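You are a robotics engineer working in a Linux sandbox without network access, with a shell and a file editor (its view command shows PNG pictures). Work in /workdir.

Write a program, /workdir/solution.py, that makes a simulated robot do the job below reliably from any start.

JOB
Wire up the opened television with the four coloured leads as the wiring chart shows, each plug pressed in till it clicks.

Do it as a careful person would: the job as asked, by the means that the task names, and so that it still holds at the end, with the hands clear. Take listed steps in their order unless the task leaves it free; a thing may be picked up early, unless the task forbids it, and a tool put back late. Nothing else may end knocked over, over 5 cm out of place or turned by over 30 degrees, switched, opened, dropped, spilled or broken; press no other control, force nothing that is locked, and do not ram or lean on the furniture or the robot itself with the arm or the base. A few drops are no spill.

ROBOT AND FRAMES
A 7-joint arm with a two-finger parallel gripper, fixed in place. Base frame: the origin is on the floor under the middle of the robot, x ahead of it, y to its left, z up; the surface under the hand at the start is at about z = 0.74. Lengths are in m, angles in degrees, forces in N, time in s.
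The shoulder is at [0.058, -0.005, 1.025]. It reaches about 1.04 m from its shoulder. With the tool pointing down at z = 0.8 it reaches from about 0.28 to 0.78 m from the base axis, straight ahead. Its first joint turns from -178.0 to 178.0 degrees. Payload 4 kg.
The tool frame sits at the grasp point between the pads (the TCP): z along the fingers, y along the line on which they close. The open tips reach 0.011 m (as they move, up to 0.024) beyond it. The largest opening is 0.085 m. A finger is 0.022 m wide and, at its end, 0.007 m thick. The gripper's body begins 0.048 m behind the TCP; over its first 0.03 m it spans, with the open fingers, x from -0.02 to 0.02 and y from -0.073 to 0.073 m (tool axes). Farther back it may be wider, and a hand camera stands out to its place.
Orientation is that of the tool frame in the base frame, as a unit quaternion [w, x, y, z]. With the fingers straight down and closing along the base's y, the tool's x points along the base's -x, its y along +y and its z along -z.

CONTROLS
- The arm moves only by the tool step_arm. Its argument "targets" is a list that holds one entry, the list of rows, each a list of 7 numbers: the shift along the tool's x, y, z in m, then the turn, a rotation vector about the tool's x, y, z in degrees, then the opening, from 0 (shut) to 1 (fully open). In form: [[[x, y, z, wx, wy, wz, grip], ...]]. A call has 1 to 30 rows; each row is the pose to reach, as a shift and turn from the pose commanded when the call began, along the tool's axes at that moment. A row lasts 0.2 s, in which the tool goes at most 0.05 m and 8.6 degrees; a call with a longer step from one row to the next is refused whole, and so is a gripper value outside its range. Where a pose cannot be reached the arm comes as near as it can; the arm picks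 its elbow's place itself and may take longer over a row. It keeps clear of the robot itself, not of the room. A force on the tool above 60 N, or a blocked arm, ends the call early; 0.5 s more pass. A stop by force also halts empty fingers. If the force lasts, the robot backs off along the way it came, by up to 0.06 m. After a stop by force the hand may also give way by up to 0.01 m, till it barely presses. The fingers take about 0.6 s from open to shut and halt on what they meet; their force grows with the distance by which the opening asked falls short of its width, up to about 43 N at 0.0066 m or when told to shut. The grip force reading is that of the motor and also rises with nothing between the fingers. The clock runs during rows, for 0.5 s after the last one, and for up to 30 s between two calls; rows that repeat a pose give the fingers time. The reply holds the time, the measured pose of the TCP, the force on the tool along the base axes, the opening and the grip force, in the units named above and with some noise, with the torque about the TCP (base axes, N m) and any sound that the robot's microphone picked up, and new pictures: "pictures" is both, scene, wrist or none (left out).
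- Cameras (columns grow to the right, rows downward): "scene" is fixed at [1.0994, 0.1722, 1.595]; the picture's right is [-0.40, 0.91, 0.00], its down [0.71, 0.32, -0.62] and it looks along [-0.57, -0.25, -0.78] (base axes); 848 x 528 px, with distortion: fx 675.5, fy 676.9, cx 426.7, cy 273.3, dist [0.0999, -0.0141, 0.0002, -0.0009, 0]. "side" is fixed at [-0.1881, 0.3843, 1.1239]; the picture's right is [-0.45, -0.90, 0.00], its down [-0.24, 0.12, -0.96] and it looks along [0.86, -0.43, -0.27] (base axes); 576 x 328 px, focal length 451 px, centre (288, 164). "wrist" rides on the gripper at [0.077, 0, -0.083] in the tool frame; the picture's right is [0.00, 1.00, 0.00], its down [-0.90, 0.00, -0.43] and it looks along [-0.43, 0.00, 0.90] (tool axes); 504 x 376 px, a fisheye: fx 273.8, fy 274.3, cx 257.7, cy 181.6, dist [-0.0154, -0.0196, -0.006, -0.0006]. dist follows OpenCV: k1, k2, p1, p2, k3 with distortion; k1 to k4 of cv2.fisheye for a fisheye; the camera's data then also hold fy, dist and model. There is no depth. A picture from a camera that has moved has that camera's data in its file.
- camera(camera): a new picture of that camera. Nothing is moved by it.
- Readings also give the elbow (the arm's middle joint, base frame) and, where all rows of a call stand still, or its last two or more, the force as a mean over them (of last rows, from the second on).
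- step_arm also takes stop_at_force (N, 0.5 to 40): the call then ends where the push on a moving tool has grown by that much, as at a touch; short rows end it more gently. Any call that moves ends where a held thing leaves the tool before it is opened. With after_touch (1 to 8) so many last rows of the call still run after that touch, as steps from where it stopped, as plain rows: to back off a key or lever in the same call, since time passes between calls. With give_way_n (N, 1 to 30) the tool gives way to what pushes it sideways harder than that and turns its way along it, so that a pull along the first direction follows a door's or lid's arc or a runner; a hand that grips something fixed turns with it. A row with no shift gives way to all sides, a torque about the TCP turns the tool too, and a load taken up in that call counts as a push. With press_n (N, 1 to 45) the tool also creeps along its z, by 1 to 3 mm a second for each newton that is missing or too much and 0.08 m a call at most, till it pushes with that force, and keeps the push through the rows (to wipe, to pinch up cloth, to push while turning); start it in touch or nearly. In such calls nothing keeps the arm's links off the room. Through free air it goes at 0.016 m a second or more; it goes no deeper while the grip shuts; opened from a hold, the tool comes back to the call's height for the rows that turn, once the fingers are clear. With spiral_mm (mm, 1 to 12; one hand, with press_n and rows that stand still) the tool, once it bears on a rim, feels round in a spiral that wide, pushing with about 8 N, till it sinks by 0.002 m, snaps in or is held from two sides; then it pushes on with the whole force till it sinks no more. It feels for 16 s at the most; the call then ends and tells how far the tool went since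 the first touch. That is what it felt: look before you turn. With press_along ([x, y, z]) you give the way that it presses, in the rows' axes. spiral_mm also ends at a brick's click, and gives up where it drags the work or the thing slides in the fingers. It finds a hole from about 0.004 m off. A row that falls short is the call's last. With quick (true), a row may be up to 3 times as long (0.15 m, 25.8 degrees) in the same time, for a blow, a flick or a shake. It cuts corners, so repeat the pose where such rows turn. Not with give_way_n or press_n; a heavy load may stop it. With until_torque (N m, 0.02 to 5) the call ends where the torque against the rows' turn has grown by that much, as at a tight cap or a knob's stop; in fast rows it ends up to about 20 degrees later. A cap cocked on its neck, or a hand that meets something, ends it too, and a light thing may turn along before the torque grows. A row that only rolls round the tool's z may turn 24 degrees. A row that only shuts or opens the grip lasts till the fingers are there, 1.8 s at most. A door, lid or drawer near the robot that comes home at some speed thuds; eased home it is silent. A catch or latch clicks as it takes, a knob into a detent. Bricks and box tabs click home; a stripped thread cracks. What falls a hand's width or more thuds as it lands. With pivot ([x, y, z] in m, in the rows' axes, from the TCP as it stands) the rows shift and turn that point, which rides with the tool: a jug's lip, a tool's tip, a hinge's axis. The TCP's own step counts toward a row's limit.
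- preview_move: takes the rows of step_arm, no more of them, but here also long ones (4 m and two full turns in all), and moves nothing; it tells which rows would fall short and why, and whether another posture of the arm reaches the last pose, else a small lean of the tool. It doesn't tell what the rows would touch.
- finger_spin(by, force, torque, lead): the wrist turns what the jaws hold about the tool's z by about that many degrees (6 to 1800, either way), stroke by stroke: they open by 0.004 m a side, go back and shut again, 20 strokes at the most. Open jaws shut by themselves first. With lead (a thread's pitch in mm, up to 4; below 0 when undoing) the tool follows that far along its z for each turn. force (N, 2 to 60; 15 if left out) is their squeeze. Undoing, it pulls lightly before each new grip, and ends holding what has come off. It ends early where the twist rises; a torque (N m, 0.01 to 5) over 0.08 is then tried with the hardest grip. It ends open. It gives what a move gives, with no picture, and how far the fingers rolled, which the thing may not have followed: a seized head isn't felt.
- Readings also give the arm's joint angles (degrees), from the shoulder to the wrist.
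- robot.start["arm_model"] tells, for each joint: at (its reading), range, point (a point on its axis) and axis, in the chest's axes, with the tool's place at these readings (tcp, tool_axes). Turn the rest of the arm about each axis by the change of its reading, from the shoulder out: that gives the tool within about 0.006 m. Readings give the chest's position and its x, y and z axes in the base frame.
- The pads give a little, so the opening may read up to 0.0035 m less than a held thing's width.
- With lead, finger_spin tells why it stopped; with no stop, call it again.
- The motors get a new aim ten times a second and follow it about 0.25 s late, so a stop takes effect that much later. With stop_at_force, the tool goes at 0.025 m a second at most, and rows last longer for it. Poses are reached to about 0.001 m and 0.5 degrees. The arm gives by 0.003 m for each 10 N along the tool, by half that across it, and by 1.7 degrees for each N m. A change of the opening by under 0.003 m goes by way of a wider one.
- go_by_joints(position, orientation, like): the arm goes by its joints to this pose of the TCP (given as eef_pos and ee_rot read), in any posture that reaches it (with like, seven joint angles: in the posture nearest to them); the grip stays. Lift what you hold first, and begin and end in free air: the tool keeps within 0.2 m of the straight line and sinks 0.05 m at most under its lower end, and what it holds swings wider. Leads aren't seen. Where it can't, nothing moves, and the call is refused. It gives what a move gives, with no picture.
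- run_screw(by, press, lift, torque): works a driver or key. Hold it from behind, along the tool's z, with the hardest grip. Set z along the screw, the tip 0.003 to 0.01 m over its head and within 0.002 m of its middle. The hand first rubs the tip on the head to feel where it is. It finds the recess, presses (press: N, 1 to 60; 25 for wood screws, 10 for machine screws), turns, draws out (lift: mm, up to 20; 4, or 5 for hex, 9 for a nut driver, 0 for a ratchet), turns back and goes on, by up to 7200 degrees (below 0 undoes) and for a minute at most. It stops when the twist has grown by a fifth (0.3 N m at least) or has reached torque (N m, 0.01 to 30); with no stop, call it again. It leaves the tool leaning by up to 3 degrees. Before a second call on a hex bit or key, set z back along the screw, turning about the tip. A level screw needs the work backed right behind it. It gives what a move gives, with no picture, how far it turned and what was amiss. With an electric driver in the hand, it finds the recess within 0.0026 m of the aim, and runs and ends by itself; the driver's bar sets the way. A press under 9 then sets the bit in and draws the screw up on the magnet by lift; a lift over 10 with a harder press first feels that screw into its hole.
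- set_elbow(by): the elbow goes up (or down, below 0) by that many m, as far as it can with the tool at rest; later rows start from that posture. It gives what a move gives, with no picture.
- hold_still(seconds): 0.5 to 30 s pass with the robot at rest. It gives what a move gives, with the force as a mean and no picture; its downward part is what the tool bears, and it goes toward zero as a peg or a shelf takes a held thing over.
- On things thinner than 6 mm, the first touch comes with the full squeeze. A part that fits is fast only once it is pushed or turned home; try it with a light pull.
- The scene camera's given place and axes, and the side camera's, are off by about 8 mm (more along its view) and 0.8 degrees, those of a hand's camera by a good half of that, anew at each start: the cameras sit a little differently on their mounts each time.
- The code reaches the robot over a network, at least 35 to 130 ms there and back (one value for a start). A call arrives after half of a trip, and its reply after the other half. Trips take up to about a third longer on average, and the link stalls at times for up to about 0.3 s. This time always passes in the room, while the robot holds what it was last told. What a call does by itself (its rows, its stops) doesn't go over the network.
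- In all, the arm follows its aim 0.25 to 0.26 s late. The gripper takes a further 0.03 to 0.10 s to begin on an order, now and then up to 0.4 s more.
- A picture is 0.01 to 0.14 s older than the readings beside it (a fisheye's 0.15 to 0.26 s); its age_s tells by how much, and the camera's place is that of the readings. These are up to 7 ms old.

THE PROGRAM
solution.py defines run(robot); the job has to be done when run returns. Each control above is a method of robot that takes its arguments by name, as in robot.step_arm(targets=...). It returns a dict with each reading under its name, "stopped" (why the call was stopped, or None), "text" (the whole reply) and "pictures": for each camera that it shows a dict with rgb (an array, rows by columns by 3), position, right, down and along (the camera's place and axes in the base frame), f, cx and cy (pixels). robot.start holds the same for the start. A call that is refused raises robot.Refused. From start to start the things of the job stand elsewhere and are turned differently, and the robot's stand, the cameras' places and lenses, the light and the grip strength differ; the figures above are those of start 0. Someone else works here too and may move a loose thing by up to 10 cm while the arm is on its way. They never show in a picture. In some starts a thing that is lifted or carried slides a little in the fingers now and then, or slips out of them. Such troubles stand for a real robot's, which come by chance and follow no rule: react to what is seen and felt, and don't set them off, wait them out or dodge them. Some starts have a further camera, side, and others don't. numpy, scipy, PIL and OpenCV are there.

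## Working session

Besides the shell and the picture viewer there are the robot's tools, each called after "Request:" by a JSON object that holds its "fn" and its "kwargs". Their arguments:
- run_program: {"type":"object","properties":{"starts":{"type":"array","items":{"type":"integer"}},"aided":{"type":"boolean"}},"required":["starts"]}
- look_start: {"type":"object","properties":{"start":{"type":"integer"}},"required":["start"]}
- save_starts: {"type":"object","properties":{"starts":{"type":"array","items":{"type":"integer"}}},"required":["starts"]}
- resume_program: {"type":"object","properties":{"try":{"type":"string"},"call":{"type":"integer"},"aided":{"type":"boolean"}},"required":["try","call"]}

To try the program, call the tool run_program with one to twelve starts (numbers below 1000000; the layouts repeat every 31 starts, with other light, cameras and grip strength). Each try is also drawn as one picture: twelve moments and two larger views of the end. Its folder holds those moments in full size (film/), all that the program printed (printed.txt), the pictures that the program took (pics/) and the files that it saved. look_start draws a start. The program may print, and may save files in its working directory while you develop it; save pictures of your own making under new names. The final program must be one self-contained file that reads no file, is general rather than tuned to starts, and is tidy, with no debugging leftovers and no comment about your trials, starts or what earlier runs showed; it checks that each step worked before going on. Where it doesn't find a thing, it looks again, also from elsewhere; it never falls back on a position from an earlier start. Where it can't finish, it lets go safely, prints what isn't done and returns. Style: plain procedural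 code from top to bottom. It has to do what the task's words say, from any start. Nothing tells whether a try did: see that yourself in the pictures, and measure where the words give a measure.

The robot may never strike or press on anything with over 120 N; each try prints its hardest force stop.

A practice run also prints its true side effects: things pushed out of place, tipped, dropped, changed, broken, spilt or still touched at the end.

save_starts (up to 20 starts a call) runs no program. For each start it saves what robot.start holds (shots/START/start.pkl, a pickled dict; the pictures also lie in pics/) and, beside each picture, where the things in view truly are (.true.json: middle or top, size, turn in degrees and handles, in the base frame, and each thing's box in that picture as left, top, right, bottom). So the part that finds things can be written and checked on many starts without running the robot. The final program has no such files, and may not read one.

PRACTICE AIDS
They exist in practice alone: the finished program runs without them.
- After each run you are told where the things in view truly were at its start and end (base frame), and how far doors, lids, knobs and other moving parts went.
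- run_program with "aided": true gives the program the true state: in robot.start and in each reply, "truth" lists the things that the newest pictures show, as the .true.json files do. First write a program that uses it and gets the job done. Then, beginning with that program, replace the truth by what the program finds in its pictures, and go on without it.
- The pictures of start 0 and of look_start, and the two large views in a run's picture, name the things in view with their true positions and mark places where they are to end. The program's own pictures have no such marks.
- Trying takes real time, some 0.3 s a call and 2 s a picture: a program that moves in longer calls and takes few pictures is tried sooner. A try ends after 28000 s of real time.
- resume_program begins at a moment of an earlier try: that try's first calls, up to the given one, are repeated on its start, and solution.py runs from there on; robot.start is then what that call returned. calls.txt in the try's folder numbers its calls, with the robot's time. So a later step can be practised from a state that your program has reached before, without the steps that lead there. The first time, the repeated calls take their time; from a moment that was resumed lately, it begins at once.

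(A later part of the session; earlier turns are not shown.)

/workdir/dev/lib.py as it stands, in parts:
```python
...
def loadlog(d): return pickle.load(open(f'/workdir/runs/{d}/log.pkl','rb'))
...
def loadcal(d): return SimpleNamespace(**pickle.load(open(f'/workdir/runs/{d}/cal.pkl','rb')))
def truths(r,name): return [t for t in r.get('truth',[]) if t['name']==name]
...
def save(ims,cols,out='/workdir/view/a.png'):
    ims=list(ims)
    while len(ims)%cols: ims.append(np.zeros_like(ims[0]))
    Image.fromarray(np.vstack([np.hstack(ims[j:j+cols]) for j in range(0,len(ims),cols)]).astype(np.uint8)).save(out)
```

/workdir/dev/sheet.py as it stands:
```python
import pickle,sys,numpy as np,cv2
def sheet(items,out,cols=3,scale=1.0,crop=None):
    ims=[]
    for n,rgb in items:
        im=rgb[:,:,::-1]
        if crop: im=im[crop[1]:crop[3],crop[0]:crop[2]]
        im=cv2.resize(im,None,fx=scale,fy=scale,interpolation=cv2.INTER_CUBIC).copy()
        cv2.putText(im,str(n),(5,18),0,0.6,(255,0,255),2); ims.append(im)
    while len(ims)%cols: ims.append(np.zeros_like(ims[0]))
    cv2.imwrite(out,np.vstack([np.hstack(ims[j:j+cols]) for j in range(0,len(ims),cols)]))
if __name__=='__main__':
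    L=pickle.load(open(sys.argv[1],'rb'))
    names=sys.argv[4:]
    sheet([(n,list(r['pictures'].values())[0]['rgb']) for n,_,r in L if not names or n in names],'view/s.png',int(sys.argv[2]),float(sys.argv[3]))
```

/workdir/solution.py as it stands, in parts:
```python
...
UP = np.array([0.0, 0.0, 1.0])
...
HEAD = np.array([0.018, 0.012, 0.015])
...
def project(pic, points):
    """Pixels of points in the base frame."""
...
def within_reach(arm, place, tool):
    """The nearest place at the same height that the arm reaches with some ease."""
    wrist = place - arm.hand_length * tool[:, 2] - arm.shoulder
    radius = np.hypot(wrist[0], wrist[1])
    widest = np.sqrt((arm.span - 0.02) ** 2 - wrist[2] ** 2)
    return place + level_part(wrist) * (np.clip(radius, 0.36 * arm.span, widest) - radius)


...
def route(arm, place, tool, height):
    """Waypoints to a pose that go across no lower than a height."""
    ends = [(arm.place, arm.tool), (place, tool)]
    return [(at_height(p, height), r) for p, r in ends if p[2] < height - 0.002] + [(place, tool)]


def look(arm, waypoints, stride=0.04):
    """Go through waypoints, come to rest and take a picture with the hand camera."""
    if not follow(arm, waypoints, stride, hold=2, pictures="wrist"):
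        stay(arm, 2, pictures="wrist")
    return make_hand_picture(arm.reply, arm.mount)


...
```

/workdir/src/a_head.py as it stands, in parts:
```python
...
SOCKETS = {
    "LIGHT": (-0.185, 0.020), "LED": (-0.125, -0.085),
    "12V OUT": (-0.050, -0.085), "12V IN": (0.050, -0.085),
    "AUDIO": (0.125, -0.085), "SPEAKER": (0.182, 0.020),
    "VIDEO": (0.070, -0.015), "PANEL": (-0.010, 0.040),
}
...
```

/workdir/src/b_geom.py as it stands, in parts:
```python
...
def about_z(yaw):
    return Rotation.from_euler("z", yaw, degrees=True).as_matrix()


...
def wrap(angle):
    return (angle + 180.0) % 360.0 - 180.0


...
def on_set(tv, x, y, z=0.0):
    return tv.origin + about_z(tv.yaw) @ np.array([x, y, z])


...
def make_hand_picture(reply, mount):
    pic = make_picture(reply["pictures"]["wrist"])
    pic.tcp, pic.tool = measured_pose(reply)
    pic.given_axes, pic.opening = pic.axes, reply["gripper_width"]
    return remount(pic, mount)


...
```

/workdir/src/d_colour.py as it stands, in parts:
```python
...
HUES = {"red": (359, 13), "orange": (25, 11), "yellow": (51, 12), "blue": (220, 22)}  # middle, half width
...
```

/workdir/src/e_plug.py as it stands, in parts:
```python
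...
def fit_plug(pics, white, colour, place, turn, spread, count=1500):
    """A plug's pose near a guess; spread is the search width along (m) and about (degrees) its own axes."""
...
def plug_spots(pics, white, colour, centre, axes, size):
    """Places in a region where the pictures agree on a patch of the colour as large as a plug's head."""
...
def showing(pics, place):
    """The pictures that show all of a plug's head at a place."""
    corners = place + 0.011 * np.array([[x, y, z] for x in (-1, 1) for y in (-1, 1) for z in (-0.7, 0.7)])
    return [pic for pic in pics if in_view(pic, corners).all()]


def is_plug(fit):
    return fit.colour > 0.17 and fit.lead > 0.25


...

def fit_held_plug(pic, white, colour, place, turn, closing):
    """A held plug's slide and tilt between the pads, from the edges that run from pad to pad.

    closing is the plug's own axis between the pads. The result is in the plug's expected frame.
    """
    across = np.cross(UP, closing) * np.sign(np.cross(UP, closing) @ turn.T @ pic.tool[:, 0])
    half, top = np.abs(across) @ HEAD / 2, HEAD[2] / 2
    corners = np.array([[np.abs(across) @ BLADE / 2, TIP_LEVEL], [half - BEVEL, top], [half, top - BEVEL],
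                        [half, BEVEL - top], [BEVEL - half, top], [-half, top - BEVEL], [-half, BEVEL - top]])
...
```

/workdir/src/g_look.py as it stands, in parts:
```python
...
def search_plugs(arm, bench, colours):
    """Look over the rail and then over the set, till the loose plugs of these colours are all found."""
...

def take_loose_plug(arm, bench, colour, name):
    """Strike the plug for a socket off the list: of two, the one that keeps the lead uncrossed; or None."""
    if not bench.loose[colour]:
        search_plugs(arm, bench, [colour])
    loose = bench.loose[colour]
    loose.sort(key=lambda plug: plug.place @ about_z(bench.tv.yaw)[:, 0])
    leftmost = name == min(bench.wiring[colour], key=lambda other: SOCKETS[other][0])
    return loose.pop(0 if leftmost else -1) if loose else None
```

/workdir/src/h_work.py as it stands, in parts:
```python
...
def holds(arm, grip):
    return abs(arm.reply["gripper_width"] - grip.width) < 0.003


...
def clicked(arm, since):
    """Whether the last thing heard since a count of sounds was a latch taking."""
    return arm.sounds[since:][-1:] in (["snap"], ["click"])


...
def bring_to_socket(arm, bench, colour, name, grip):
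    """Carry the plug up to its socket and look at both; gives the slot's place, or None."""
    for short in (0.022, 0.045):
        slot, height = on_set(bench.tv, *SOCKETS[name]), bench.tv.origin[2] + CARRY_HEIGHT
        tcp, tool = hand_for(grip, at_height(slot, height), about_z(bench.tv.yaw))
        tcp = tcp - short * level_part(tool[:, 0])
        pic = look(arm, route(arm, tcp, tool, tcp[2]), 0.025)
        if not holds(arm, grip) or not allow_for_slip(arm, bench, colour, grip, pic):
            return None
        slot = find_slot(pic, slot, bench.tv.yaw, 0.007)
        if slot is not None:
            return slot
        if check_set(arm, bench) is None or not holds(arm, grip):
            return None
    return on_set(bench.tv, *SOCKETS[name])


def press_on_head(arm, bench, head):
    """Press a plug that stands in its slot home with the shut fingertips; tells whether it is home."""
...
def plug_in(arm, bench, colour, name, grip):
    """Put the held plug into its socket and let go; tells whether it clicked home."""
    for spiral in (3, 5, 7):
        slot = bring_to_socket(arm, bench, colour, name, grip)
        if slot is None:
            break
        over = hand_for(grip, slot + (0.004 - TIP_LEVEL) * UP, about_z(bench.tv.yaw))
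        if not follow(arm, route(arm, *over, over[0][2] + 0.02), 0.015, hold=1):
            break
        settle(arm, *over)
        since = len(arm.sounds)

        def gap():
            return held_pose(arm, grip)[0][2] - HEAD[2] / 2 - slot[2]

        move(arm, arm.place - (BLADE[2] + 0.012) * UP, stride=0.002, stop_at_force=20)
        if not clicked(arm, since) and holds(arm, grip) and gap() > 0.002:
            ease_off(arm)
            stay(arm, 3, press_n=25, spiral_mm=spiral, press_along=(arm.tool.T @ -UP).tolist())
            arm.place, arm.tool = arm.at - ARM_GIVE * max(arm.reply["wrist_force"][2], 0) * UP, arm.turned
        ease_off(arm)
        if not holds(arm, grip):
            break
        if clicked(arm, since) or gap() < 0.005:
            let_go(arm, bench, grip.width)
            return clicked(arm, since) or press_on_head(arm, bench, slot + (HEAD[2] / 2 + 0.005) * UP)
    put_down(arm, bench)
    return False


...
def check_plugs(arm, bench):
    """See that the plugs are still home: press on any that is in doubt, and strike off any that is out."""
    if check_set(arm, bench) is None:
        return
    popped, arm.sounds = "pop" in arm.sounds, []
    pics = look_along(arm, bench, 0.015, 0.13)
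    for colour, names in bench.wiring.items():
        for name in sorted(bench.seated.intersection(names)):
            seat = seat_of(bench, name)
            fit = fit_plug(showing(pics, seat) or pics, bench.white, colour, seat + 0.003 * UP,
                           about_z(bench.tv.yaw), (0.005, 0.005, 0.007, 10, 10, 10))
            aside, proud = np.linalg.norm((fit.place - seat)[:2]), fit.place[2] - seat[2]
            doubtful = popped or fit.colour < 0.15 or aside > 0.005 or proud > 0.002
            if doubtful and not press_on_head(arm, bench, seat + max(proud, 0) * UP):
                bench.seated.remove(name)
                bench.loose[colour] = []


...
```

View /workdir/view/a.png

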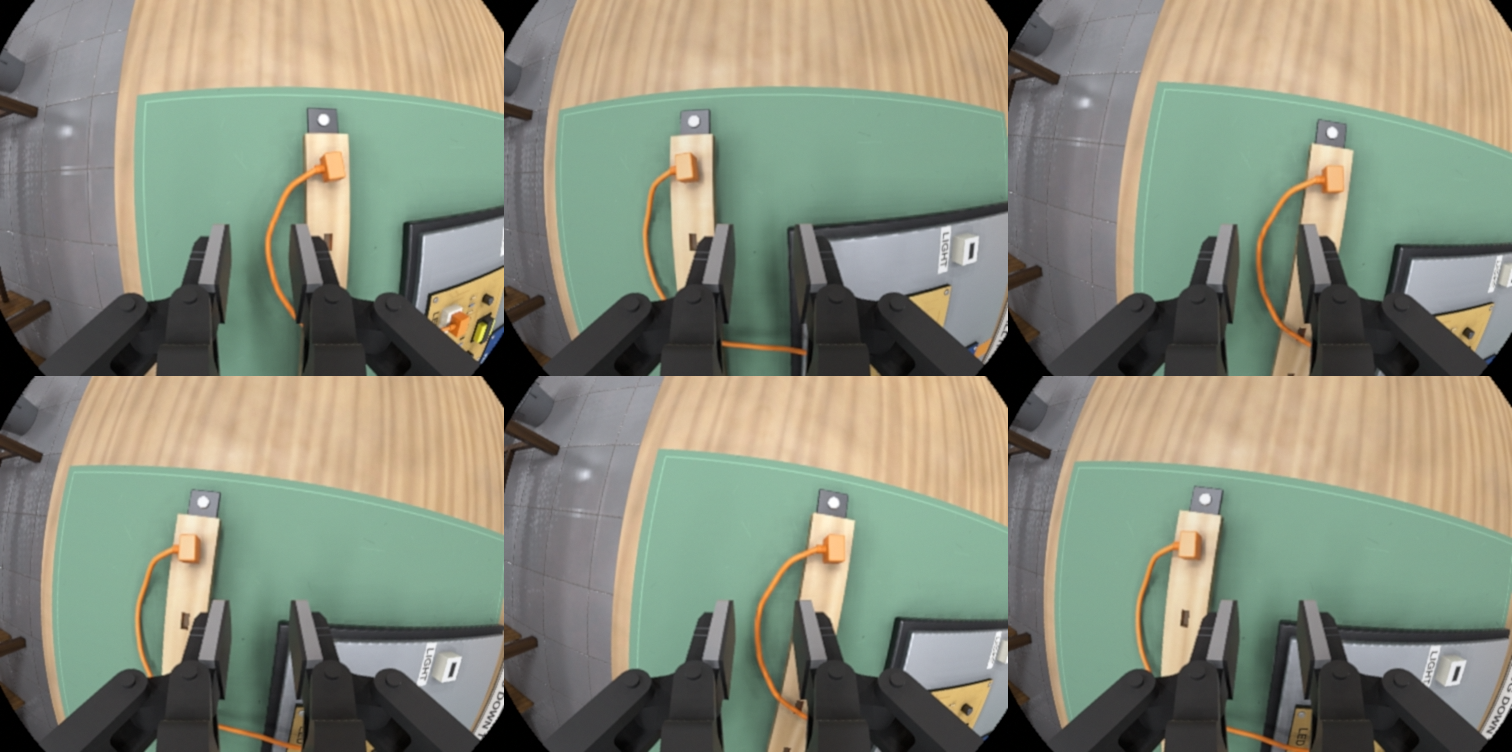

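```bash
cd /workdir && cat > dev/t22.py <<'EOF'
exec(open('/workdir/dev/lib.py').read())
import os
from multiprocessing import Pool
def work(d):
    out=[]
    L=loadlog(d); C=loadcal(d); R=about_z(C.tv.yaw)
    groups=[(a,b) for a,b,n in C.marks if n in('search_plugs',)]
    groups=groups[:2]+groups[2:][-1:]
    for a,b in groups:
        for g in range(a,b,4):
            rs=[L[i][2] for i in range(g,min(g+4,b))]
            rs=[r for r in rs if 'wrist' in (r.get('pictures') or {})]
            if len(rs)<3: continue
            pics=[make_hand_picture(r,C.mount) for r in rs]
            y=float(np.median([(R.T@(p.tcp-C.tv.origin))[1] for p in pics]))+0.077
            for c in (HUES if a==groups[0][0] else ['blue'] if d=='010_start16' else ['orange','red']):
                T=[t for r in rs for t in truths(r,c+' plug')]
                for spot in plug_spots(pics,C.white,c,on_set(C.tv,0,y-0.06),R,(0.84,0.26)):
                    sh=showing(pics,spot)
                    if len(sh)<2: continue
                    f=fit_plug(sh,C.white,c,spot,R,(0.004,0.004,0.008,25,25,180),4000)
                    e=min([np.linalg.norm(f.place-0.005*f.turn[:,2]-t['centre']) for t in T] or [1])
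                    out.append((d,g,c,e,f.score,f.colour,f.lead,len(sh),np.round(R.T@(f.place-C.tv.origin)*1000)))
    return out
ds=[d for d in sorted(os.listdir('runs')) if d[:3] in('009','010','011')]
res=sum(Pool(2).map(work,ds),[])
pickle.dump(res,open('/tmp/fits.pkl','wb'))
for c in HUES:
    t=np.array([r[4:7] for r in res if r[2]==c and r[3]<0.007]); f=np.array([r[4:7] for r in res if r[2]==c and r[3]>=0.007]).reshape(-1,3)
    print(c,'true',len(t),'min',t.min(0).round(2),'p10',np.percentile(t,10,0).round(2),'| false',len(f),f.max(0).round(2) if len(f) else '')
for r in sorted([r for r in res if r[3]>=0.007],key=lambda r:-r[4])[:14]: print('F',r[0],r[1],r[2],'%.3f s%.2f c%.2f l%.2f n%d'%r[3:8],r[8])
for r in sorted([r for r in res if r[3]<0.007],key=lambda r:r[4])[:12]: print('T',r[0],r[1],r[2],'%.3f s%.2f c%.2f l%.2f n%d'%r[3:8],r[8])
EOF
time OMP_NUM_THREADS=1 python3 dev/t22.py
```

```text
red true 36 min [0.88 0.39 0.52] p10 [0.94 0.43 0.56] | false 0 
orange true 38 min [0.74 0.26 0.41] p10 [0.82 0.28 0.49] | false 50 [0.76 0.3  0.35]
yellow true 32 min [0.89 0.51 0.5 ] p10 [0.97 0.57 0.53] | false 25 [0.78 0.49 0.54]
blue true 34 min [0.83 0.33 0.5 ] p10 [0.9  0.38 0.54] | false 9 [0.64 0.22 0.55]
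F 009_start10 9 yellow 0.026 s0.78 c0.49 l0.28 n2 [ 208. -188.    4.]
F 010_start16 9 yellow 0.025 s0.77 c0.46 l0.10 n2 [ 277. -161.  -36.]
F 010_start16 9 yellow 0.035 s0.77 c0.44 l0.28 n2 [ 244. -159.   12.]
F 011_start16 9 yellow 0.032 s0.76 c0.44 l0.28 n2 [ 246. -159.   10.]
F 009_start9 59 orange 0.028 s0.76 c0.29 l0.29 n2 [-254. -158.    4.]
F 009_start9 9 orange 0.022 s0.75 c0.21 l0.07 n2 [-287. -162.  -34.]
F 009_start9 59 orange 0.023 s0.75 c0.23 l0.10 n2 [-288. -162.  -35.]
F 011_start16 9 yellow 0.027 s0.75 c0.44 l0.10 n2 [ 278. -161.  -36.]
F 010_start21 9 yellow 0.028 s0.75 c0.43 l0.34 n2 [ 204. -207.    4.]
F 009_start8 9 yellow 0.023 s0.74 c0.46 l0.23 n2 [ 217. -188.    1.]
F 009_start10 9 orange 0.019 s0.72 c0.27 l0.35 n3 [-218. -225.  -30.]
F 010_start20 9 yellow 0.027 s0.71 c0.36 l0.06 n3 [ 234. -221.  -34.]
F 009_start11 9 orange 0.040 s0.71 c0.23 l0.30 n2 [-244. -147.   12.]
F 010_start13 9 yellow 0.025 s0.71 c0.42 l0.15 n3 [ 200. -193.    1.]
T 011_start26 9 orange 0.007 s0.74 c0.28 l0.41 n3 [-254. -197.  -13.]
T 011_start16 9 orange 0.002 s0.76 c0.27 l0.51 n4 [-115. -173.  -19.]
T 011_start16 9 orange 0.003 s0.79 c0.29 l0.53 n3 [-167. -175.  -18.]
T 010_start16 9 orange 0.001 s0.80 c0.28 l0.52 n4 [-116. -173.  -19.]
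T 011_start26 9 orange 0.003 s0.83 c0.30 l0.49 n3 [-208. -199.  -20.]
T 010_start16 9 orange 0.002 s0.83 c0.29 l0.53 n3 [-168. -175.  -18.]
T 009_start6 9 blue 0.002 s0.83 c0.33 l0.56 n4 [   6. -191.  -18.]
T 011_start24 9 orange 0.000 s0.84 c0.30 l0.51 n3 [-210. -189.  -18.]
T 009_start6 9 orange 0.003 s0.84 c0.27 l0.49 n3 [-191. -209.  -19.]
T 009_start8 9 orange 0.002 s0.86 c0.26 l0.50 n4 [-145. -202.  -19.]
T 011_start26 167 orange 0.001 s0.87 c0.37 l0.49 n2 [-260. -198.  -15.]
T 011_start26 132 orange 0.002 s0.87 c0.37 l0.49 n2 [-260. -198.  -15.]
real	3m22.501s
user	5m45.106s
sys	0m17.902s
```

```bash
cd /workdir && grep -v '^$' runs/011_start26/printed.txt | cut -c1-190 | sed -n '/plug_in yellow AUDIO/,/plug_in yellow SPEAKER/p'
cat > dev/t20.py <<'EOF'
exec(open('/workdir/dev/lib.py').read())
for d,c,rng,name in (('011_start26','yellow',list(range(102,113))+list(range(188,196)),'SPEAKER'),('010_start16','orange',list(range(201,211))+[215,268],'LIGHT')):
    L=loadlog(d); C=loadcal(d); R=about_z(C.tv.yaw); o=on_set(C.tv,*SOCKETS[name])
    for i in rng:
        n,k,r=L[i]
        T=sorted(truths(r,c+' plug'),key=lambda t:np.linalg.norm(t['centre']-o))[:1]
        print(i,np.round(R.T@(np.array(r['eef_pos'])-o)*1000,1) if 'eef_pos' in r else '',r.get('wrist_force'),r.get('gripper_width'),[(np.round(R.T@(np.array(t['centre'])-o)*1000,1).tolist(),round(wrap(t['yaw']-C.tv.yaw)),t['tilt']) for t in T],[l for l in r['text'].split('\n') if l.startswith('heard')])
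EOF
python3 dev/t20.py; grep -c 'sank\|spiral' runs/0{08,09,10,11}_*/printed.txt | grep -v ':0'
```

```text
#93 t216 plug_in yellow AUDIO True err [-0.3 -0.8 -0.6] yaw -0 tilt 0/0
#96 t224 fit_plug yellow n2 s0.96 c0.56 l0.69 err [ 0.5  0.1 -0.1] yaw -1 tilt 5/5
#97 t227 fit_plug yellow n3 s0.99 c0.58 l0.62 err [0.7 0.1 0. ] yaw -1 tilt 4/5
#102 t233 pick_up yellow SPEAKER misses 0 -> (0.018, [0.0, 1.0, 20.8]) w 0.0184
#103 t237 fit_held_plug c0.51 shift [-0.   2.5 -2. ] tilt [18.  0.] | nominal err [ 0.3 -4.7  0.7] yaw -0 tilt 0/33 | fit err [ 0.3 -0.9 -0.7] yaw -0 tilt 18/33
#103 t237 bring_to_socket [-0.2 -1.2  0. ]
      #107 ['stopped in row 11: the force on the tool changed by as much '] F [-0.6, 0.7, 1.8]
      #109 ['heard: snap', 'stopped in row 3: it sank and bears again, or is held from t'] F [0.8, -1.4, 0.1]
#112 t254 plug_in yellow SPEAKER True err [ 0.6 -0.2 -1.6] yaw -0 tilt 0/8
102 [ -12.6 -230.5    4.3] [1.7, 1.3, 0.5] 0.0184 [([-56.7, -104.2, 4.6], 0, 0)] []
103 [  0.2 -21.5  66.1] [-0.1, -0.3, -0.3] 0.0184 [([-0.1, -17.8, 39.6], 0, 33)] []
104 [ 0.1  6.2 44.4] [0.0, 0.2, 0.2] 0.0184 [([-0.5, 1.2, 17.6], -1, 15)] []
105 [ 1.   7.2 44. ] [0.4, 0.5, 0.4] 0.0184 [([0.5, 2.2, 17.6], -1, 15)] []
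106 [-1.   6.6 43. ] [0.0, -0.4, -0.6] 0.0184 [([-1.5, 1.3, 16.6], -1, 15)] []
107 [-0.6  6.1 37.8] [-0.6, 0.7, 1.8] 0.018 [([-0.5, 1.2, 11.6], -1, 15)] []
108 [-0.8  6.1 37.8] [-0.3, 0.8, 2.2] 0.018 [([-1.5, 1.3, 11.6], -1, 15)] []
109 [-0.1  4.7 31.6] [0.8, -1.4, 0.1] 0.018 [([-0.6, -0.8, 5.6], 0, 14)] ['heard: snap']
110 [-0.1  4.6 31.7] [0.1, 0.2, 0.2] 0.018 [([-0.6, -0.8, 5.6], 0, 14)] []
111 [-0.1  4.5 31.7] [0.6, 0.1, 0.0] 0.0323 [([-0.6, 0.2, 5.6], 0, 8)] []
112 [-1.5  5.9 71.1] [-0.4, 0.1, 0.4] 0.0323 [([-0.6, 0.2, 5.6], 0, 8)] []
188 [-133.5  -83.3  130.5] [-0.4, 0.0, 0.6] 0.0257 [([-0.6, 0.2, 5.6], 0, 6)] []
189 [-243.9  -83.4  131.2] [-0.9, 0.3, 0.5] 0.0257 [([-0.6, 0.2, 5.6], 0, 6)] []
190 [-352.8  -82.8  128. ] [1.1, 0.4, -0.1] 0.0257 [([-0.6, 0.2, 5.6], 0, 6)] []
191 [ 1.9 -1.5 50. ] [-0.2, -0.3, 0.0] 0.0001 [([-0.6, 0.2, 5.6], 0, 6)] []
192 [ 0.2  0.6 49.2] [-0.2, 0.1, 0.5] 0.0001 [([-0.6, 0.2, 5.6], 0, 6)] []
193 [-0.7  0.1 50.7] [0.1, 0.5, 0.8] 0.0001 [([-0.6, 0.2, 5.6], 0, 6)] []
194 [-1.6  3.4 40.4] [-3.4, 0.1, 17.8] 0.0001 [([-0.5, 1.2, 3.6], 0, 0)] []
195 [-1.9  1.1 70.8] [-0.2, -0.9, -0.7] 0.0001 [([-0.5, 1.2, 3.6], 0, 0)] []
201 [  21.1 -195.9    9.8] [-0.1, -0.3, 0.6] 0.0121 [([60.1, -105.5, 3.3], 2, 1)] []
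202 [32.7 -0.5 69. ] [0.3, 0.5, 0.1] 0.0123 [([21.4, 0.9, 38.3], -1, 11)] []
203 [ 5.4 -2.1 48.8] [-0.4, -0.3, -0.4] 0.0123 [([1.4, -1.0, 16.3], -1, 10)] []
204 [ 5.4 -1.2 47.8] [0.1, -0.2, 0.3] 0.0123 [([1.3, 1.0, 15.3], -1, 10)] []
205 [ 2.   0.4 42.9] [-3.2, -0.5, 18.5] 0.012 [([-2.6, 0.8, 10.3], 0, 6)] []
206 [ 1.5  0.6 43.3] [-0.3, 1.4, 3.0] 0.012 [([-2.6, 0.8, 11.3], 0, 7)] []
207 [ 1.6 -1.7 35.5] [0.1, 1.4, 2.9] 0.012 [([-1.6, -1.2, 3.3], -1, 8)] ['heard: snap']
208 [ 1.6 -1.8 35.6] [-0.2, 0.2, -2.1] 0.012 [([-1.6, -1.2, 4.3], -1, 8)] []
209 [ 0.5 -2.1 36.1] [0.0, -0.2, 0.0] 0.0262 [([-1.6, -1.2, 4.3], -1, 6)] []
210 [ 0.9 -1.5 71.2] [-0.5, 0.3, 0.7] 0.0262 [([-1.6, -1.2, 4.3], -1, 6)] []
215 [ 44.5 -86.7 130.1] [-0.3, 0.5, -1.2] 0.0262 [([-1.6, -1.2, 4.3], -1, 6)] []
268 [ 67.  -89.7 202.1] [0.3, 0.4, -0.7] 0.0262 [([-1.6, -1.2, 4.3], -1, 6)] []
runs/008_start19/printed.txt:5
runs/009_start10/printed.txt:1
runs/009_start8/printed.txt:1
runs/010_start16/printed.txt:1
runs/010_start20/printed.txt:1
runs/010_start21/printed.txt:1
runs/011_start24/printed.txt:1
runs/011_start26/printed.txt:1
```

```bash
cd /workdir && cat > dev/t23.py <<'EOF'
exec(open('/workdir/dev/lib.py').read())
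import os,re
cases=[]
for d in sorted(os.listdir('runs')):
    if d[:3] not in ('008','009','010','011'): continue
    for l in open(f'runs/{d}/printed.txt'):
        m=re.match(r'#(\d+) t\d+ fit_held_plug.*tilt \[(.*?)\] \| nominal err \[(.*?)\] yaw (\S+) tilt (\d+)/(\d+)',l)
        if m:
            e=np.array(m[3].split(),float)
            if int(m[6])>=8 or np.abs(e).max()>2: print(d,l.strip()[:170]); cases.append((d,int(m[1])))
ims=[]
for d,i in cases[-12:]:
    im=loadlog(d)[i][2]['pictures']['wrist']['rgb'][170:290,200:320]
    ims.append(cv2.resize(im,None,fx=2.5,fy=2.5,interpolation=cv2.INTER_CUBIC))
save(ims,4)
EOF
python3 dev/t23.py
```

```text
008_start19 #124 t285 fit_held_plug c0.41 shift [ 0.  -0.4  2.4] tilt [3. 0.] | nominal err [0.  4.5 4.2] yaw 0 tilt 0/2 | fit err [0.  4.7 6.4] yaw 0 tilt 3/2
010_start16 #141 t366 fit_held_plug c0.48 shift [ 0.1 -0.1  0.1] tilt [12.  0.] | nominal err [-0.2 -0.6  0.9] yaw 0 tilt 0/10 | fit err [-0.2  0.6  1. ] yaw 0 tilt 12/10
010_start16 #155 t394 fit_held_plug c0.46 shift [ 0.1  0.2 -0.1] tilt [5. 0.] | nominal err [-0.4  0.5  2.5] yaw 1 tilt 0/3 | fit err [-0.3  1.2  2.3] yaw 1 tilt 4/3
010_start16 #202 t486 fit_held_plug c0.66 shift [-0.7 -0.1 -0.1] tilt [ 0. 14.] | nominal err [ 1.2 -1.3  1.5] yaw 1 tilt 0/11 | fit err [-1.  -1.3  1.3] yaw 2 tilt 13/11
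010_start20 #69 t168 fit_held_plug c0.53 shift [-0.   0.7 -0.5] tilt [3. 0.] | nominal err [-0.1  1.   2.7] yaw 1 tilt 0/1 | fit err [-0.1  2.1  2.1] yaw 1 tilt 3/1
011_start24 #64 t163 fit_held_plug c0.51 shift [-0.   0.9 -0.7] tilt [3. 0.] | nominal err [ 0.2 -0.2  2.3] yaw 1 tilt 0/2 | fit err [0.2 1.  1.6] yaw 1 tilt 3/2
011_start26 #39 t116 fit_held_plug c0.38 shift [-0.   2.2 -1.8] tilt [10.  0.] | nominal err [-0.3 -2.2  1.2] yaw -2 tilt 0/12 | fit err [-0.3  0.8 -0.7] yaw -2 tilt 10/12
011_start26 #103 t237 fit_held_plug c0.51 shift [-0.   2.5 -2. ] tilt [18.  0.] | nominal err [ 0.3 -4.7  0.7] yaw -0 tilt 0/33 | fit err [ 0.3 -0.9 -0.7] yaw -0 tilt 18/33
```

View /workdir/view/a.png

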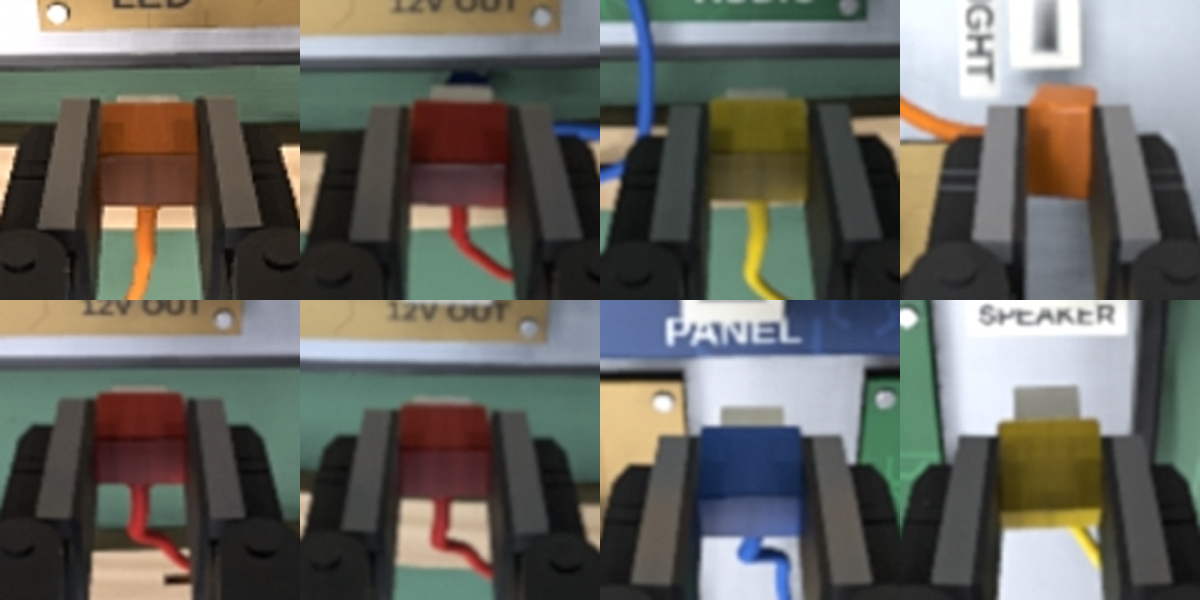

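```bash
cd /workdir && python3 - <<'EOF'
p='src/e_plug.py'; s=open(p).read()
old=s[s.index('def is_plug('):s.index('def fit_held_plug')]
new='''def is_plug(fit, least_colour=0.07):
    """Whether a fit stands out in its colour, which glare can make pale, and has a lead."""
    return fit.colour > least_colour and fit.lead > 0.25


def find_plugs(pics, white, colour, centre, axes, size):
    """The plugs of a colour that stand in a region, the clearest first."""
    fits = [fit_plug(showing(pics, spot), white, colour, spot, axes, (0.004, 0.004, 0.008, 25, 25, 180), 4000)
            for spot in plug_spots(pics, white, colour, centre, axes, size) if len(showing(pics, spot)) >= 2]
    plugs = []
    for fit in sorted(fits, key=lambda fit: -fit.score):
        in_line = any(np.linalg.norm(project(pic, fit.place) - project(pic, clearer.place)) < 12
                      for clearer in plugs for pic in showing(pics, fit.place))
        if is_plug(fit, 0.15) and not in_line:
            plugs.append(fit)
    return plugs


'''
s=s.replace(old,new); open(p,'w').write(s)

p='src/g_look.py'; s=open(p).read()
old=s[s.index('def take_loose_plug('):]
new='''def own_side(bench, colour, name):
    """The direction along the set in which a socket lies from the one at its lead's other end."""
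    leftmost = name == min(bench.wiring[colour], key=lambda other: SOCKETS[other][0])
    return about_z(bench.tv.yaw)[:, 0] * (-1 if leftmost else 1)


def take_loose_plug(arm, bench, colour, name):
    """Strike the plug for a socket off the list: of two, the one that keeps the lead uncrossed; or None."""
    if not bench.loose[colour]:
        search_plugs(arm, bench, [colour])
    loose = bench.loose[colour]
    loose.sort(key=lambda plug: plug.place @ own_side(bench, colour, name))
    return loose.pop() if loose else None
'''
s=s.replace(old,new); open(p,'w').write(s)

p='src/h_work.py'; s=open(p).read()
s=s.replace('''    """Carry the plug up to its socket and look at both; gives the slot's place, or None."""
''','''    """Carry the plug round the lead's other end to its socket and look at both; gives the slot's place, or None."""
    side = own_side(bench, colour, name)
''')
s=s.replace('''        pic = look(arm, route(arm, tcp, tool, tcp[2]), 0.025)
''','''        corner = within_reach(arm, tcp + side * max((arm.place - tcp) @ side, 0), tool)
        pic = look(arm, route(arm, corner, tool, tcp[2]) + [(tcp, tool)], 0.025)
''')
s=s.replace('''        if not clicked(arm, since) and holds(arm, grip) and gap() > 0.002:
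''','''        straight_in = clicked(arm, since)
        if not straight_in and holds(arm, grip) and gap() > 0.002:
''')
s=s.replace('''            return clicked(arm, since) or press_on_head(arm, bench, slot + (HEAD[2] / 2 + 0.005) * UP)
''','''            return straight_in or press_on_head(arm, bench, slot + (HEAD[2] / 2 + 0.005) * UP)
''')
s=s.replace("aside > 0.005 or proud > 0.002","aside > 0.005 or proud > 0.0012")
open(p,'w').write(s)
EOF
cat src/*.py dev/wrap.py > solution.py && python3 -c "import ast;ast.parse(open('solution.py').read())" && echo ok; awk 'length>120' src/*.py
```

```text
ok
```

Request:
{"fn": "run_program", "kwargs": {"starts": [28,29,30,0,5,12], "aided": true}}

```text
start 28: the program ran to its end; ended at 315 s after 142 calls; force stops 0; side effects: none; picture: runs/012_start28/film.png
truly, at the start (base frame, m): orange lead middle [0.747, 0.157, 0.747]; orange plug middle [0.774, 0.085, 0.758], turned 180.0 degrees; orange plug middle [0.722, 0.085, 0.758], turned -180.0 degrees; red lead middle [0.623, 0.157, 0.747]; red plug middle [0.649, 0.085, 0.758], turned 180.0 degrees; red plug middle [0.597, 0.085, 0.758], turned -180.0 degrees; blue lead middle [0.498, 0.157, 0.747]; blue plug middle [0.524, 0.085, 0.758], turned 180.0 degrees; blue plug middle [0.472, 0.085, 0.758], turned -180.0 degrees; yellow lead middle [0.372, 0.157, 0.747]; yellow plug middle [0.399, 0.085, 0.758], turned 180.0 degrees; yellow plug middle [0.347, 0.085, 0.758], turned -180.0 degrees; opened television middle [0.569, -0.109, 0.762], turned -178.0 degrees
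truly, at the end (base frame, m): orange lead middle [0.746, -0.013, 0.768]; orange plug middle [0.755, -0.123, 0.785], turned -178.0 degrees; orange plug middle [0.692, -0.021, 0.785], turned -179.0 degrees; red lead middle [0.562, 0.045, 0.768]; red plug middle [0.617, -0.023, 0.785], turned -178.0 degrees; red plug middle [0.517, -0.026, 0.785], turned -179.0 degrees; blue lead middle [0.543, -0.054, 0.775]; blue plug middle [0.581, -0.149, 0.785], turned -179.0 degrees; blue plug middle [0.499, -0.097, 0.785], turned -179.0 degrees; yellow lead middle [0.391, -0.022, 0.771]; yellow plug middle [0.442, -0.029, 0.785], turned -178.0 degrees; yellow plug middle [0.388, -0.136, 0.785], turned -178.0 degrees; opened television middle [0.569, -0.11, 0.762], turned -178.0 degrees

start 29: the program ran to its end; ended at 306 s after 145 calls; force stops 0; side effects: none; picture: runs/012_start29/film.png
truly, at the start (base frame, m): orange lead middle [0.747, 0.107, 0.747]; orange plug middle [0.774, 0.035, 0.758], turned 180.0 degrees; orange plug middle [0.722, 0.035, 0.758], turned -180.0 degrees; red lead middle [0.623, 0.107, 0.747]; red plug middle [0.649, 0.035, 0.758], turned 180.0 degrees; red plug middle [0.597, 0.035, 0.758], turned -180.0 degrees; blue lead middle [0.498, 0.107, 0.747]; blue plug middle [0.524, 0.035, 0.758], turned 180.0 degrees; blue plug middle [0.472, 0.035, 0.758], turned -180.0 degrees; yellow lead middle [0.372, 0.107, 0.747]; yellow plug middle [0.399, 0.035, 0.758], turned 180.0 degrees; yellow plug middle [0.347, 0.035, 0.758], turned -180.0 degrees
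truly, at the end (base frame, m): orange lead middle [0.748, -0.072, 0.767]; orange plug middle [0.742, -0.182, 0.785], turned 173.0 degrees; orange plug middle [0.693, -0.072, 0.785], turned 174.0 degrees; red lead middle [0.574, 0.01, 0.767]; red plug middle [0.618, -0.065, 0.785], turned 174.0 degrees; red plug middle [0.519, -0.054, 0.785], turned 174.0 degrees; blue lead middle [0.542, -0.085, 0.774]; blue plug middle [0.565, -0.185, 0.785], turned 173.0 degrees; blue plug middle [0.492, -0.122, 0.785], turned 174.0 degrees; yellow lead middle [0.393, -0.034, 0.771]; yellow plug middle [0.444, -0.047, 0.785], turned 175.0 degrees; yellow plug middle [0.377, -0.146, 0.785], turned 174.0 degrees; opened television middle [0.559, -0.144, 0.762], turned 174.0 degrees; wiring chart middle [0.554, -0.435, 0.873], turned -174.0 degrees

start 30: the program ran to its end; ended at 1003 s after 448 calls; force stops 0; side effects: none; picture: runs/012_start30/film.png
truly, at the start (base frame, m): orange lead middle [0.452, 0.675, 0.747]; orange plug middle [0.522, 0.643, 0.758], turned -135.0 degrees; orange plug middle [0.485, 0.606, 0.758], turned -135.0 degrees; red lead middle [0.364, 0.587, 0.747]; red plug middle [0.434, 0.554, 0.758], turned -135.0 degrees; red plug middle [0.397, 0.517, 0.758], turned -135.0 degrees; blue lead middle [0.276, 0.498, 0.747]; blue plug middle [0.345, 0.466, 0.758], turned -135.0 degrees; blue plug middle [0.309, 0.429, 0.758], turned -135.0 degrees; yellow lead middle [0.187, 0.41, 0.747]; yellow plug middle [0.257, 0.377, 0.758], turned -135.0 degrees; yellow plug middle [0.22, 0.341, 0.758], turned -135.0 degrees; opened television middle [0.474, 0.335, 0.762], turned -134.0 degrees
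truly, at the end (base frame, m): orange lead middle [0.537, 0.53, 0.781]; orange plug middle [0.617, 0.454, 0.785], turned -134.0 degrees; orange plug middle [0.5, 0.484, 0.785], turned -134.0 degrees; red lead middle [0.36, 0.44, 0.767]; red plug middle [0.448, 0.431, 0.785], turned -134.0 degrees; red plug middle [0.378, 0.359, 0.784], turned -134.0 degrees; blue lead middle [0.417, 0.358, 0.774]; blue plug middle [0.51, 0.315, 0.784], turned -136.0 degrees; blue plug middle [0.415, 0.296, 0.785], turned -134.0 degrees; yellow lead middle [0.284, 0.271, 0.768]; yellow plug middle [0.326, 0.305, 0.784], turned -133.0 degrees; yellow plug middle [0.362, 0.191, 0.784], turned -133.0 degrees; opened television middle [0.474, 0.335, 0.762], turned -134.0 degrees; wiring chart middle [0.697, 0.151, 0.873], turned -145.0 degrees

start 0: the program ran to its end; ended at 349 s after 159 calls; force stops 0; side effects: none; picture: runs/012_start0/film.png
truly, at the start (base frame, m): orange lead middle [0.747, 0.057, 0.747]; orange plug middle [0.774, -0.015, 0.758], turned 180.0 degrees; orange plug middle [0.721, -0.015, 0.758], turned -180.0 degrees; red lead middle [0.623, 0.057, 0.747]; red plug middle [0.649, -0.015, 0.758], turned 180.0 degrees; red plug middle [0.596, -0.015, 0.758], turned -180.0 degrees; blue lead middle [0.498, 0.057, 0.747]; blue plug middle [0.524, -0.015, 0.758], turned 180.0 degrees; blue plug middle [0.471, -0.015, 0.758], turned -180.0 degrees; yellow lead middle [0.372, 0.057, 0.747]; yellow plug middle [0.399, -0.015, 0.758], turned 180.0 degrees; yellow plug middle [0.346, -0.015, 0.758], turned -180.0 degrees; opened television middle [0.526, -0.202, 0.762], turned 178.0 degrees
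truly, at the end (base frame, m): orange lead middle [0.708, -0.116, 0.768]; orange plug middle [0.71, -0.227, 0.785], turned 178.0 degrees; orange plug middle [0.653, -0.121, 0.785], turned 178.0 degrees; red lead middle [0.527, -0.048, 0.768]; red plug middle [0.578, -0.119, 0.785], turned 177.0 degrees; red plug middle [0.478, -0.116, 0.785], turned 177.0 degrees; blue lead middle [0.504, -0.145, 0.774]; blue plug middle [0.535, -0.242, 0.785], turned 177.0 degrees; blue plug middle [0.456, -0.185, 0.784], turned 178.0 degrees; yellow lead middle [0.352, -0.105, 0.771]; yellow plug middle [0.403, -0.114, 0.785], turned 179.0 degrees; yellow plug middle [0.343, -0.217, 0.785], turned 178.0 degrees; opened television middle [0.526, -0.202, 0.762], turned 178.0 degrees; wiring chart middle [0.639, -0.515, 0.873], turned 180.0 degrees

start 5: the program ran to its end; ended at 331 s after 153 calls; force stops 0; side effects: none; picture: runs/012_start5/film.png
truly, at the start (base frame, m): orange lead middle [0.747, 0.057, 0.747]; orange plug middle [0.774, -0.015, 0.758], turned 180.0 degrees; orange plug middle [0.721, -0.015, 0.758], turned -180.0 degrees; red lead middle [0.623, 0.057, 0.747]; red plug middle [0.649, -0.015, 0.758], turned 180.0 degrees; red plug middle [0.596, -0.015, 0.758], turned -180.0 degrees; blue lead middle [0.498, 0.057, 0.747]; blue plug middle [0.524, -0.015, 0.758], turned 180.0 degrees; blue plug middle [0.471, -0.015, 0.758], turned -180.0 degrees; yellow lead middle [0.372, 0.057, 0.747]; yellow plug middle [0.399, -0.015, 0.758], turned 180.0 degrees; yellow plug middle [0.346, -0.015, 0.758], turned -180.0 degrees
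truly, at the end (base frame, m): orange lead middle [0.759, -0.131, 0.768]; orange plug middle [0.76, -0.242, 0.785], turned 177.0 degrees; orange plug middle [0.705, -0.134, 0.785], turned 177.0 degrees; red lead middle [0.581, -0.058, 0.768]; red plug middle [0.63, -0.13, 0.785], turned 177.0 degrees; red plug middle [0.53, -0.126, 0.785], turned 177.0 degrees; blue lead middle [0.555, -0.155, 0.774]; blue plug middle [0.584, -0.253, 0.785], turned 176.0 degrees; blue plug middle [0.507, -0.194, 0.785], turned 178.0 degrees; yellow lead middle [0.405, -0.111, 0.771]; yellow plug middle [0.456, -0.122, 0.785], turned 178.0 degrees; yellow plug middle [0.393, -0.224, 0.784], turned 178.0 degrees; opened television middle [0.576, -0.213, 0.762], turned 177.0 degrees; wiring chart middle [0.59, -0.497, 0.873], turned 172.0 degrees

start 12: the program ran to its end; ended at 315 s after 136 calls; force stops 0; side effects: none; picture: runs/012_start12/film.png
truly, at the start (base frame, m): orange lead middle [0.747, 0.057, 0.747]; orange plug middle [0.774, -0.015, 0.758], turned 180.0 degrees; orange plug middle [0.721, -0.015, 0.758], turned -180.0 degrees; red lead middle [0.623, 0.057, 0.747]; red plug middle [0.649, -0.015, 0.758], turned 180.0 degrees; red plug middle [0.596, -0.015, 0.758], turned -180.0 degrees; blue lead middle [0.498, 0.057, 0.747]; blue plug middle [0.524, -0.015, 0.758], turned 180.0 degrees; blue plug middle [0.471, -0.015, 0.758], turned -180.0 degrees; yellow lead middle [0.372, 0.057, 0.747]; yellow plug middle [0.399, -0.015, 0.758], turned 180.0 degrees; yellow plug middle [0.346, -0.015, 0.758], turned -180.0 degrees
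truly, at the end (base frame, m): orange lead middle [0.739, -0.125, 0.768]; orange plug middle [0.737, -0.237, 0.785], turned 175.0 degrees; orange plug middle [0.685, -0.127, 0.785], turned 175.0 degrees; red lead middle [0.564, -0.048, 0.768]; red plug middle [0.61, -0.121, 0.785], turned 175.0 degrees; red plug middle [0.51, -0.114, 0.785], turned 175.0 degrees; blue lead middle [0.535, -0.144, 0.774]; blue plug middle [0.561, -0.243, 0.785], turned 175.0 degrees; blue plug middle [0.485, -0.182, 0.784], turned 175.0 degrees; yellow lead middle [0.385, -0.097, 0.771]; yellow plug middle [0.436, -0.108, 0.785], turned 175.0 degrees; yellow plug middle [0.371, -0.209, 0.785], turned 176.0 degrees; opened television middle [0.554, -0.202, 0.762], turned 176.0 degrees; wiring chart middle [0.66, -0.484, 0.873], turned 174.0 degrees
```

```bash
cd /workdir && for s in 28 29 0 5 12; do grep -v '^$' runs/012_start$s/printed.txt | grep -E 'stopped.*(left|short|block|above|60)|pop|False|None|press_on|sweep|put_down|lead_over|Trace|Error|Not done|sank' | cut -c1-110 | sed "s/^/$s: /"; done; grep -v '^$' runs/012_start30/printed.txt | cut -c1-140 | sed -n '/plug_in yellow SPEAKER/,$p' | grep -v proud | head -70;  grep -v '^$' runs/012_start30/printed.txt | cut -c1-140 | sed -n '1,/plug_in yellow SPEAKER/p' | grep -E 'None|False|pop|left|search|mount'
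```

```text
0:       #28 ['heard: snap', 'stopped in row 3: it sank and bears again, or is held from t'] F [-2.2, 0.0, -0.5]
0: #36 t96 press_on_head True
0: #158 t345 press_on_head True
5:       #106 ['heard: snap', 'stopped in row 3: it sank and bears again, or is held from t'] F [0.1, 0.8, 0.3]
5: #114 t247 press_on_head True
#111 t239 plug_in yellow SPEAKER True err [ 0.4  2.4 -1.5] yaw 1 tilt 0/0
#114 t250 fit_plug orange n2 s0.73 c0.24 l0.58 err [-0.   0.6 -1.4] yaw 1 tilt 2/0
#115 t252 fit_plug orange n3 s0.73 c0.24 l0.50 err [ 0.2  0.8 -2.2] yaw 0 tilt 2/0
#119 t258 pick_up orange LED misses 0 -> (0.012, [10.0, -0.0, 25.5]) w 0.012
#120 t261 fit_held_plug c0.45 shift [0.5 0.  0.1] tilt [0. 9.] | nominal err [-0.4 -0.3 -2.4] yaw 1 tilt 0/1 | fit err [-0.3 -0.3 -2.3] yaw 
#120 t261 bring_to_socket [ 1.3 -0.5  0. ]
      #124 ['heard: snap'] F [-1.6, -3.1, 12.7]
#127 t272 plug_in orange LED True err [ 1.8 -0.8 -2.5] yaw 1 tilt 0/7
#130 t284 fit_plug orange n2 s0.76 c0.26 l0.54 err [ 0.2 -0.2 -1.2] yaw 4 tilt 5/7
#131 t286 fit_plug orange n3 s0.73 c0.24 l0.52 err [ 0.5 -0.1 -1.1] yaw 4 tilt 6/7
#135 t292 pick_up orange LIGHT misses 0 -> (0.012, [10.6, -0.0, 24.3]) w 0.0124
#136 t296 fit_held_plug c0.72 shift [-5.2  0.  -0.7] tilt [ 0. 24.] | nominal err [ 6.5  0.6 -0.8] yaw 0 tilt 0/24 | fit err [-0.3  0.7 -1.2
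#138 t307 fit_held_plug c0.67 shift [0.2 0.  0.1] tilt [0. 0.] | nominal err [-0.4  0.8 -0.1] yaw 0 tilt 0/3 | fit err [-0.2  0.8  0. ] yaw 
#138 t307 bring_to_socket [ 0.1 -2.2  0. ]
      #141 ['heard: snap'] F [-3.8, -2.2, 13.6]
#144 t317 plug_in orange LIGHT True err [-0.3 -2.1 -0.5] yaw -0 tilt 0/0
#154 t341 press_on_head False
#163 t368 search_plugs {'orange': [((0.94), (0.48), (0.49), [-0.126, -0.086, 0.007])]}
#165 t379 fit_plug orange n2 s0.87 c0.44 l0.63 err [-0.5 -0.9  0.2] yaw 4 tilt 3/0
#166 t382 fit_plug orange n3 s0.90 c0.47 l0.61 err [-0.2 -1.  -0. ] yaw 2 tilt 4/0
#169 t386 pick_up orange LED misses 0 -> (0.018, [0.0, -0.2, 20.2]) w 0.0179
      #170 ['heard: pop'] F [0.2, -0.7, 0.1]
#170 t388 fit_held_plug c0.46 shift [ 0.   0.7 -0.5] tilt [2. 0.] | nominal err [ 0.4 -0.8 -0.6] yaw 1 tilt 0/4 | fit err [ 0.4  0.  -1.1] y
#170 t388 bring_to_socket [0.8 0.1 0. ]
      #174 ['heard: snap'] F [-4.4, -3.5, 13.8]
#177 t399 plug_in orange LED True err [ 1.1 -1.5 -1.5] yaw 1 tilt 0/3
      #185 ['stopped in row 12: the force on the tool changed by as much '] F [0.0, -0.3, 0.6]
#186 t421 press_on_head False
#191 t431 press_on_head False
#196 t439 press_on_head False
#201 t449 press_on_head False
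      #203 ['stopped in row 13: the force on the tool changed by as much '] F [0.1, -0.4, 0.8]
#204 t459 press_on_head False
      #207 ['stopped in row 11: the force on the tool changed by as much '] F [-0.2, 0.3, 0.6]
#208 t467 press_on_head False
#212 t477 press_on_head False
      #216 ['stopped in row 11: the force on the tool changed by as much '] F [-0.4, -0.5, 0.3]
#217 t487 press_on_head False
#238 t538 search_plugs {'blue': [((0.94), (0.47), (0.52), [0.07, -0.015, 0.009])]}
#240 t550 fit_plug blue n2 s0.92 c0.41 l0.62 err [ 0.3 -0.5 -0.6] yaw 1 tilt 4/0
#241 t553 fit_plug blue n3 s0.93 c0.44 l0.57 err [ 0.4 -0.5 -0.3] yaw -0 tilt 4/0
#245 t558 pick_up blue VIDEO misses 0 -> (0.018, [0.0, 0.2, 20.7]) w 0.018
      #246 ['heard: pop'] F [0.5, -0.2, -0.9]
#246 t560 fit_held_plug c0.46 shift [ 0.  0. -0.] tilt [0. 0.] | nominal err [ 0.2 -0.5 -0.7] yaw -0 tilt 0/3 | fit err [ 0.2 -0.5 -0.7] yaw
#246 t560 bring_to_socket [-1.3  1.5  0. ]
      #248 ['heard: snap', 'stopped in row 14: the force on the tool changed by as much '] F [-0.2, 0.3, 1.7]
#251 t569 plug_in blue VIDEO True err [ 0.4  0.4 -1.5] yaw -0 tilt 0/3
#272 t619 search_plugs {'blue': []}
#281 t649 search_plugs {'red': [((0.99), (0.47), (0.55), [0.049, -0.086, 0.009]), ((0.95), (0.46), (0.57), [-0.051, -0.086, 0.009])]}
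#283 t658 fit_plug red n2 s0.93 c0.42 l0.63 err [-0.1  0.2  1.5] yaw 0 tilt 3/0
#284 t661 fit_plug red n3 s0.98 c0.46 l0.62 err [-0.2  0.2  1.8] yaw 0 tilt 1/0
#289 t667 pick_up red 12V IN misses 0 -> (0.018, [0.0, -0.5, 20.6]) w 0.0179
      #290 ['heard: pop'] F [-0.3, 0.7, 1.3]
#290 t669 fit_held_plug c0.50 shift [ 0.   0.8 -0.6] tilt [0. 0.] | nominal err [-0.7 -0.1  1. ] yaw 1 tilt 0/1 | fit err [-0.7  0.8  0.5] y
#290 t669 bring_to_socket [-0.4  1.8  0. ]
      #292 ['heard: snap', 'stopped in row 13: the force on the tool changed by as much '] F [0.2, -0.2, 0.5]
#295 t678 plug_in red 12V IN True err [ 1.4  1.2 -1.5] yaw 1 tilt 0/1
#298 t685 fit_plug red n2 s0.90 c0.41 l0.67 err [-0.5 -1.4 -0.6] yaw 3 tilt 5/0
#299 t688 fit_plug red n3 s0.96 c0.46 l0.60 err [-0.4 -1.5 -0.2] yaw -0 tilt 5/0
#303 t693 pick_up red 12V OUT misses 0 -> (0.018, [0.0, 0.2, 21.1]) w 0.0179
      #304 ['heard: pop'] F [-0.1, -0.2, -0.8]
#304 t695 fit_held_plug c0.46 shift [ 0.   0.3 -0.2] tilt [5. 0.] | nominal err [ 0.4 -0.7 -1.1] yaw -1 tilt 0/4 | fit err [ 0.4 -0.1 -1.3] 
#304 t695 bring_to_socket [0.4 0.8 0. ]
      #307 ['heard: snap'] F [-4.2, -2.7, 17.8]
#310 t705 plug_in red 12V OUT True err [ 1.2  0.6 -1.5] yaw -0 tilt 0/3
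#319 t726 search_plugs {'yellow': [((1.04), (0.55), (0.63), [0.124, -0.087, 0.01]), ((1.0), (0.57), (0.55), [0.181, 0.019, 0.009])]}
#321 t738 fit_plug yellow n2 s1.00 c0.49 l0.72 err [ 0.1 -0.4  0.2] yaw 3 tilt 1/0
#322 t740 fit_plug yellow n3 s1.01 c0.53 l0.68 err [ 0.2 -0.3  1. ] yaw -0 tilt 2/0
#325 t744 pick_up yellow AUDIO misses 0 -> (0.018, [0.0, -0.4, 19.5]) w 0.018
      #326 ['heard: pop'] F [0.2, 0.4, 0.2]
#8 t22 study_bench [0.474  0.335  0.7795] -133.4 mount [-2.8 -1.  -8.6]
#12 t33 search_plugs {'red': [((0.96), (0.44), (0.55), [-0.132, -0.183, -0.018]), ((0.92), (0.46), (0.59), [-0.08, -0.183, -0.018])], 'orang
```

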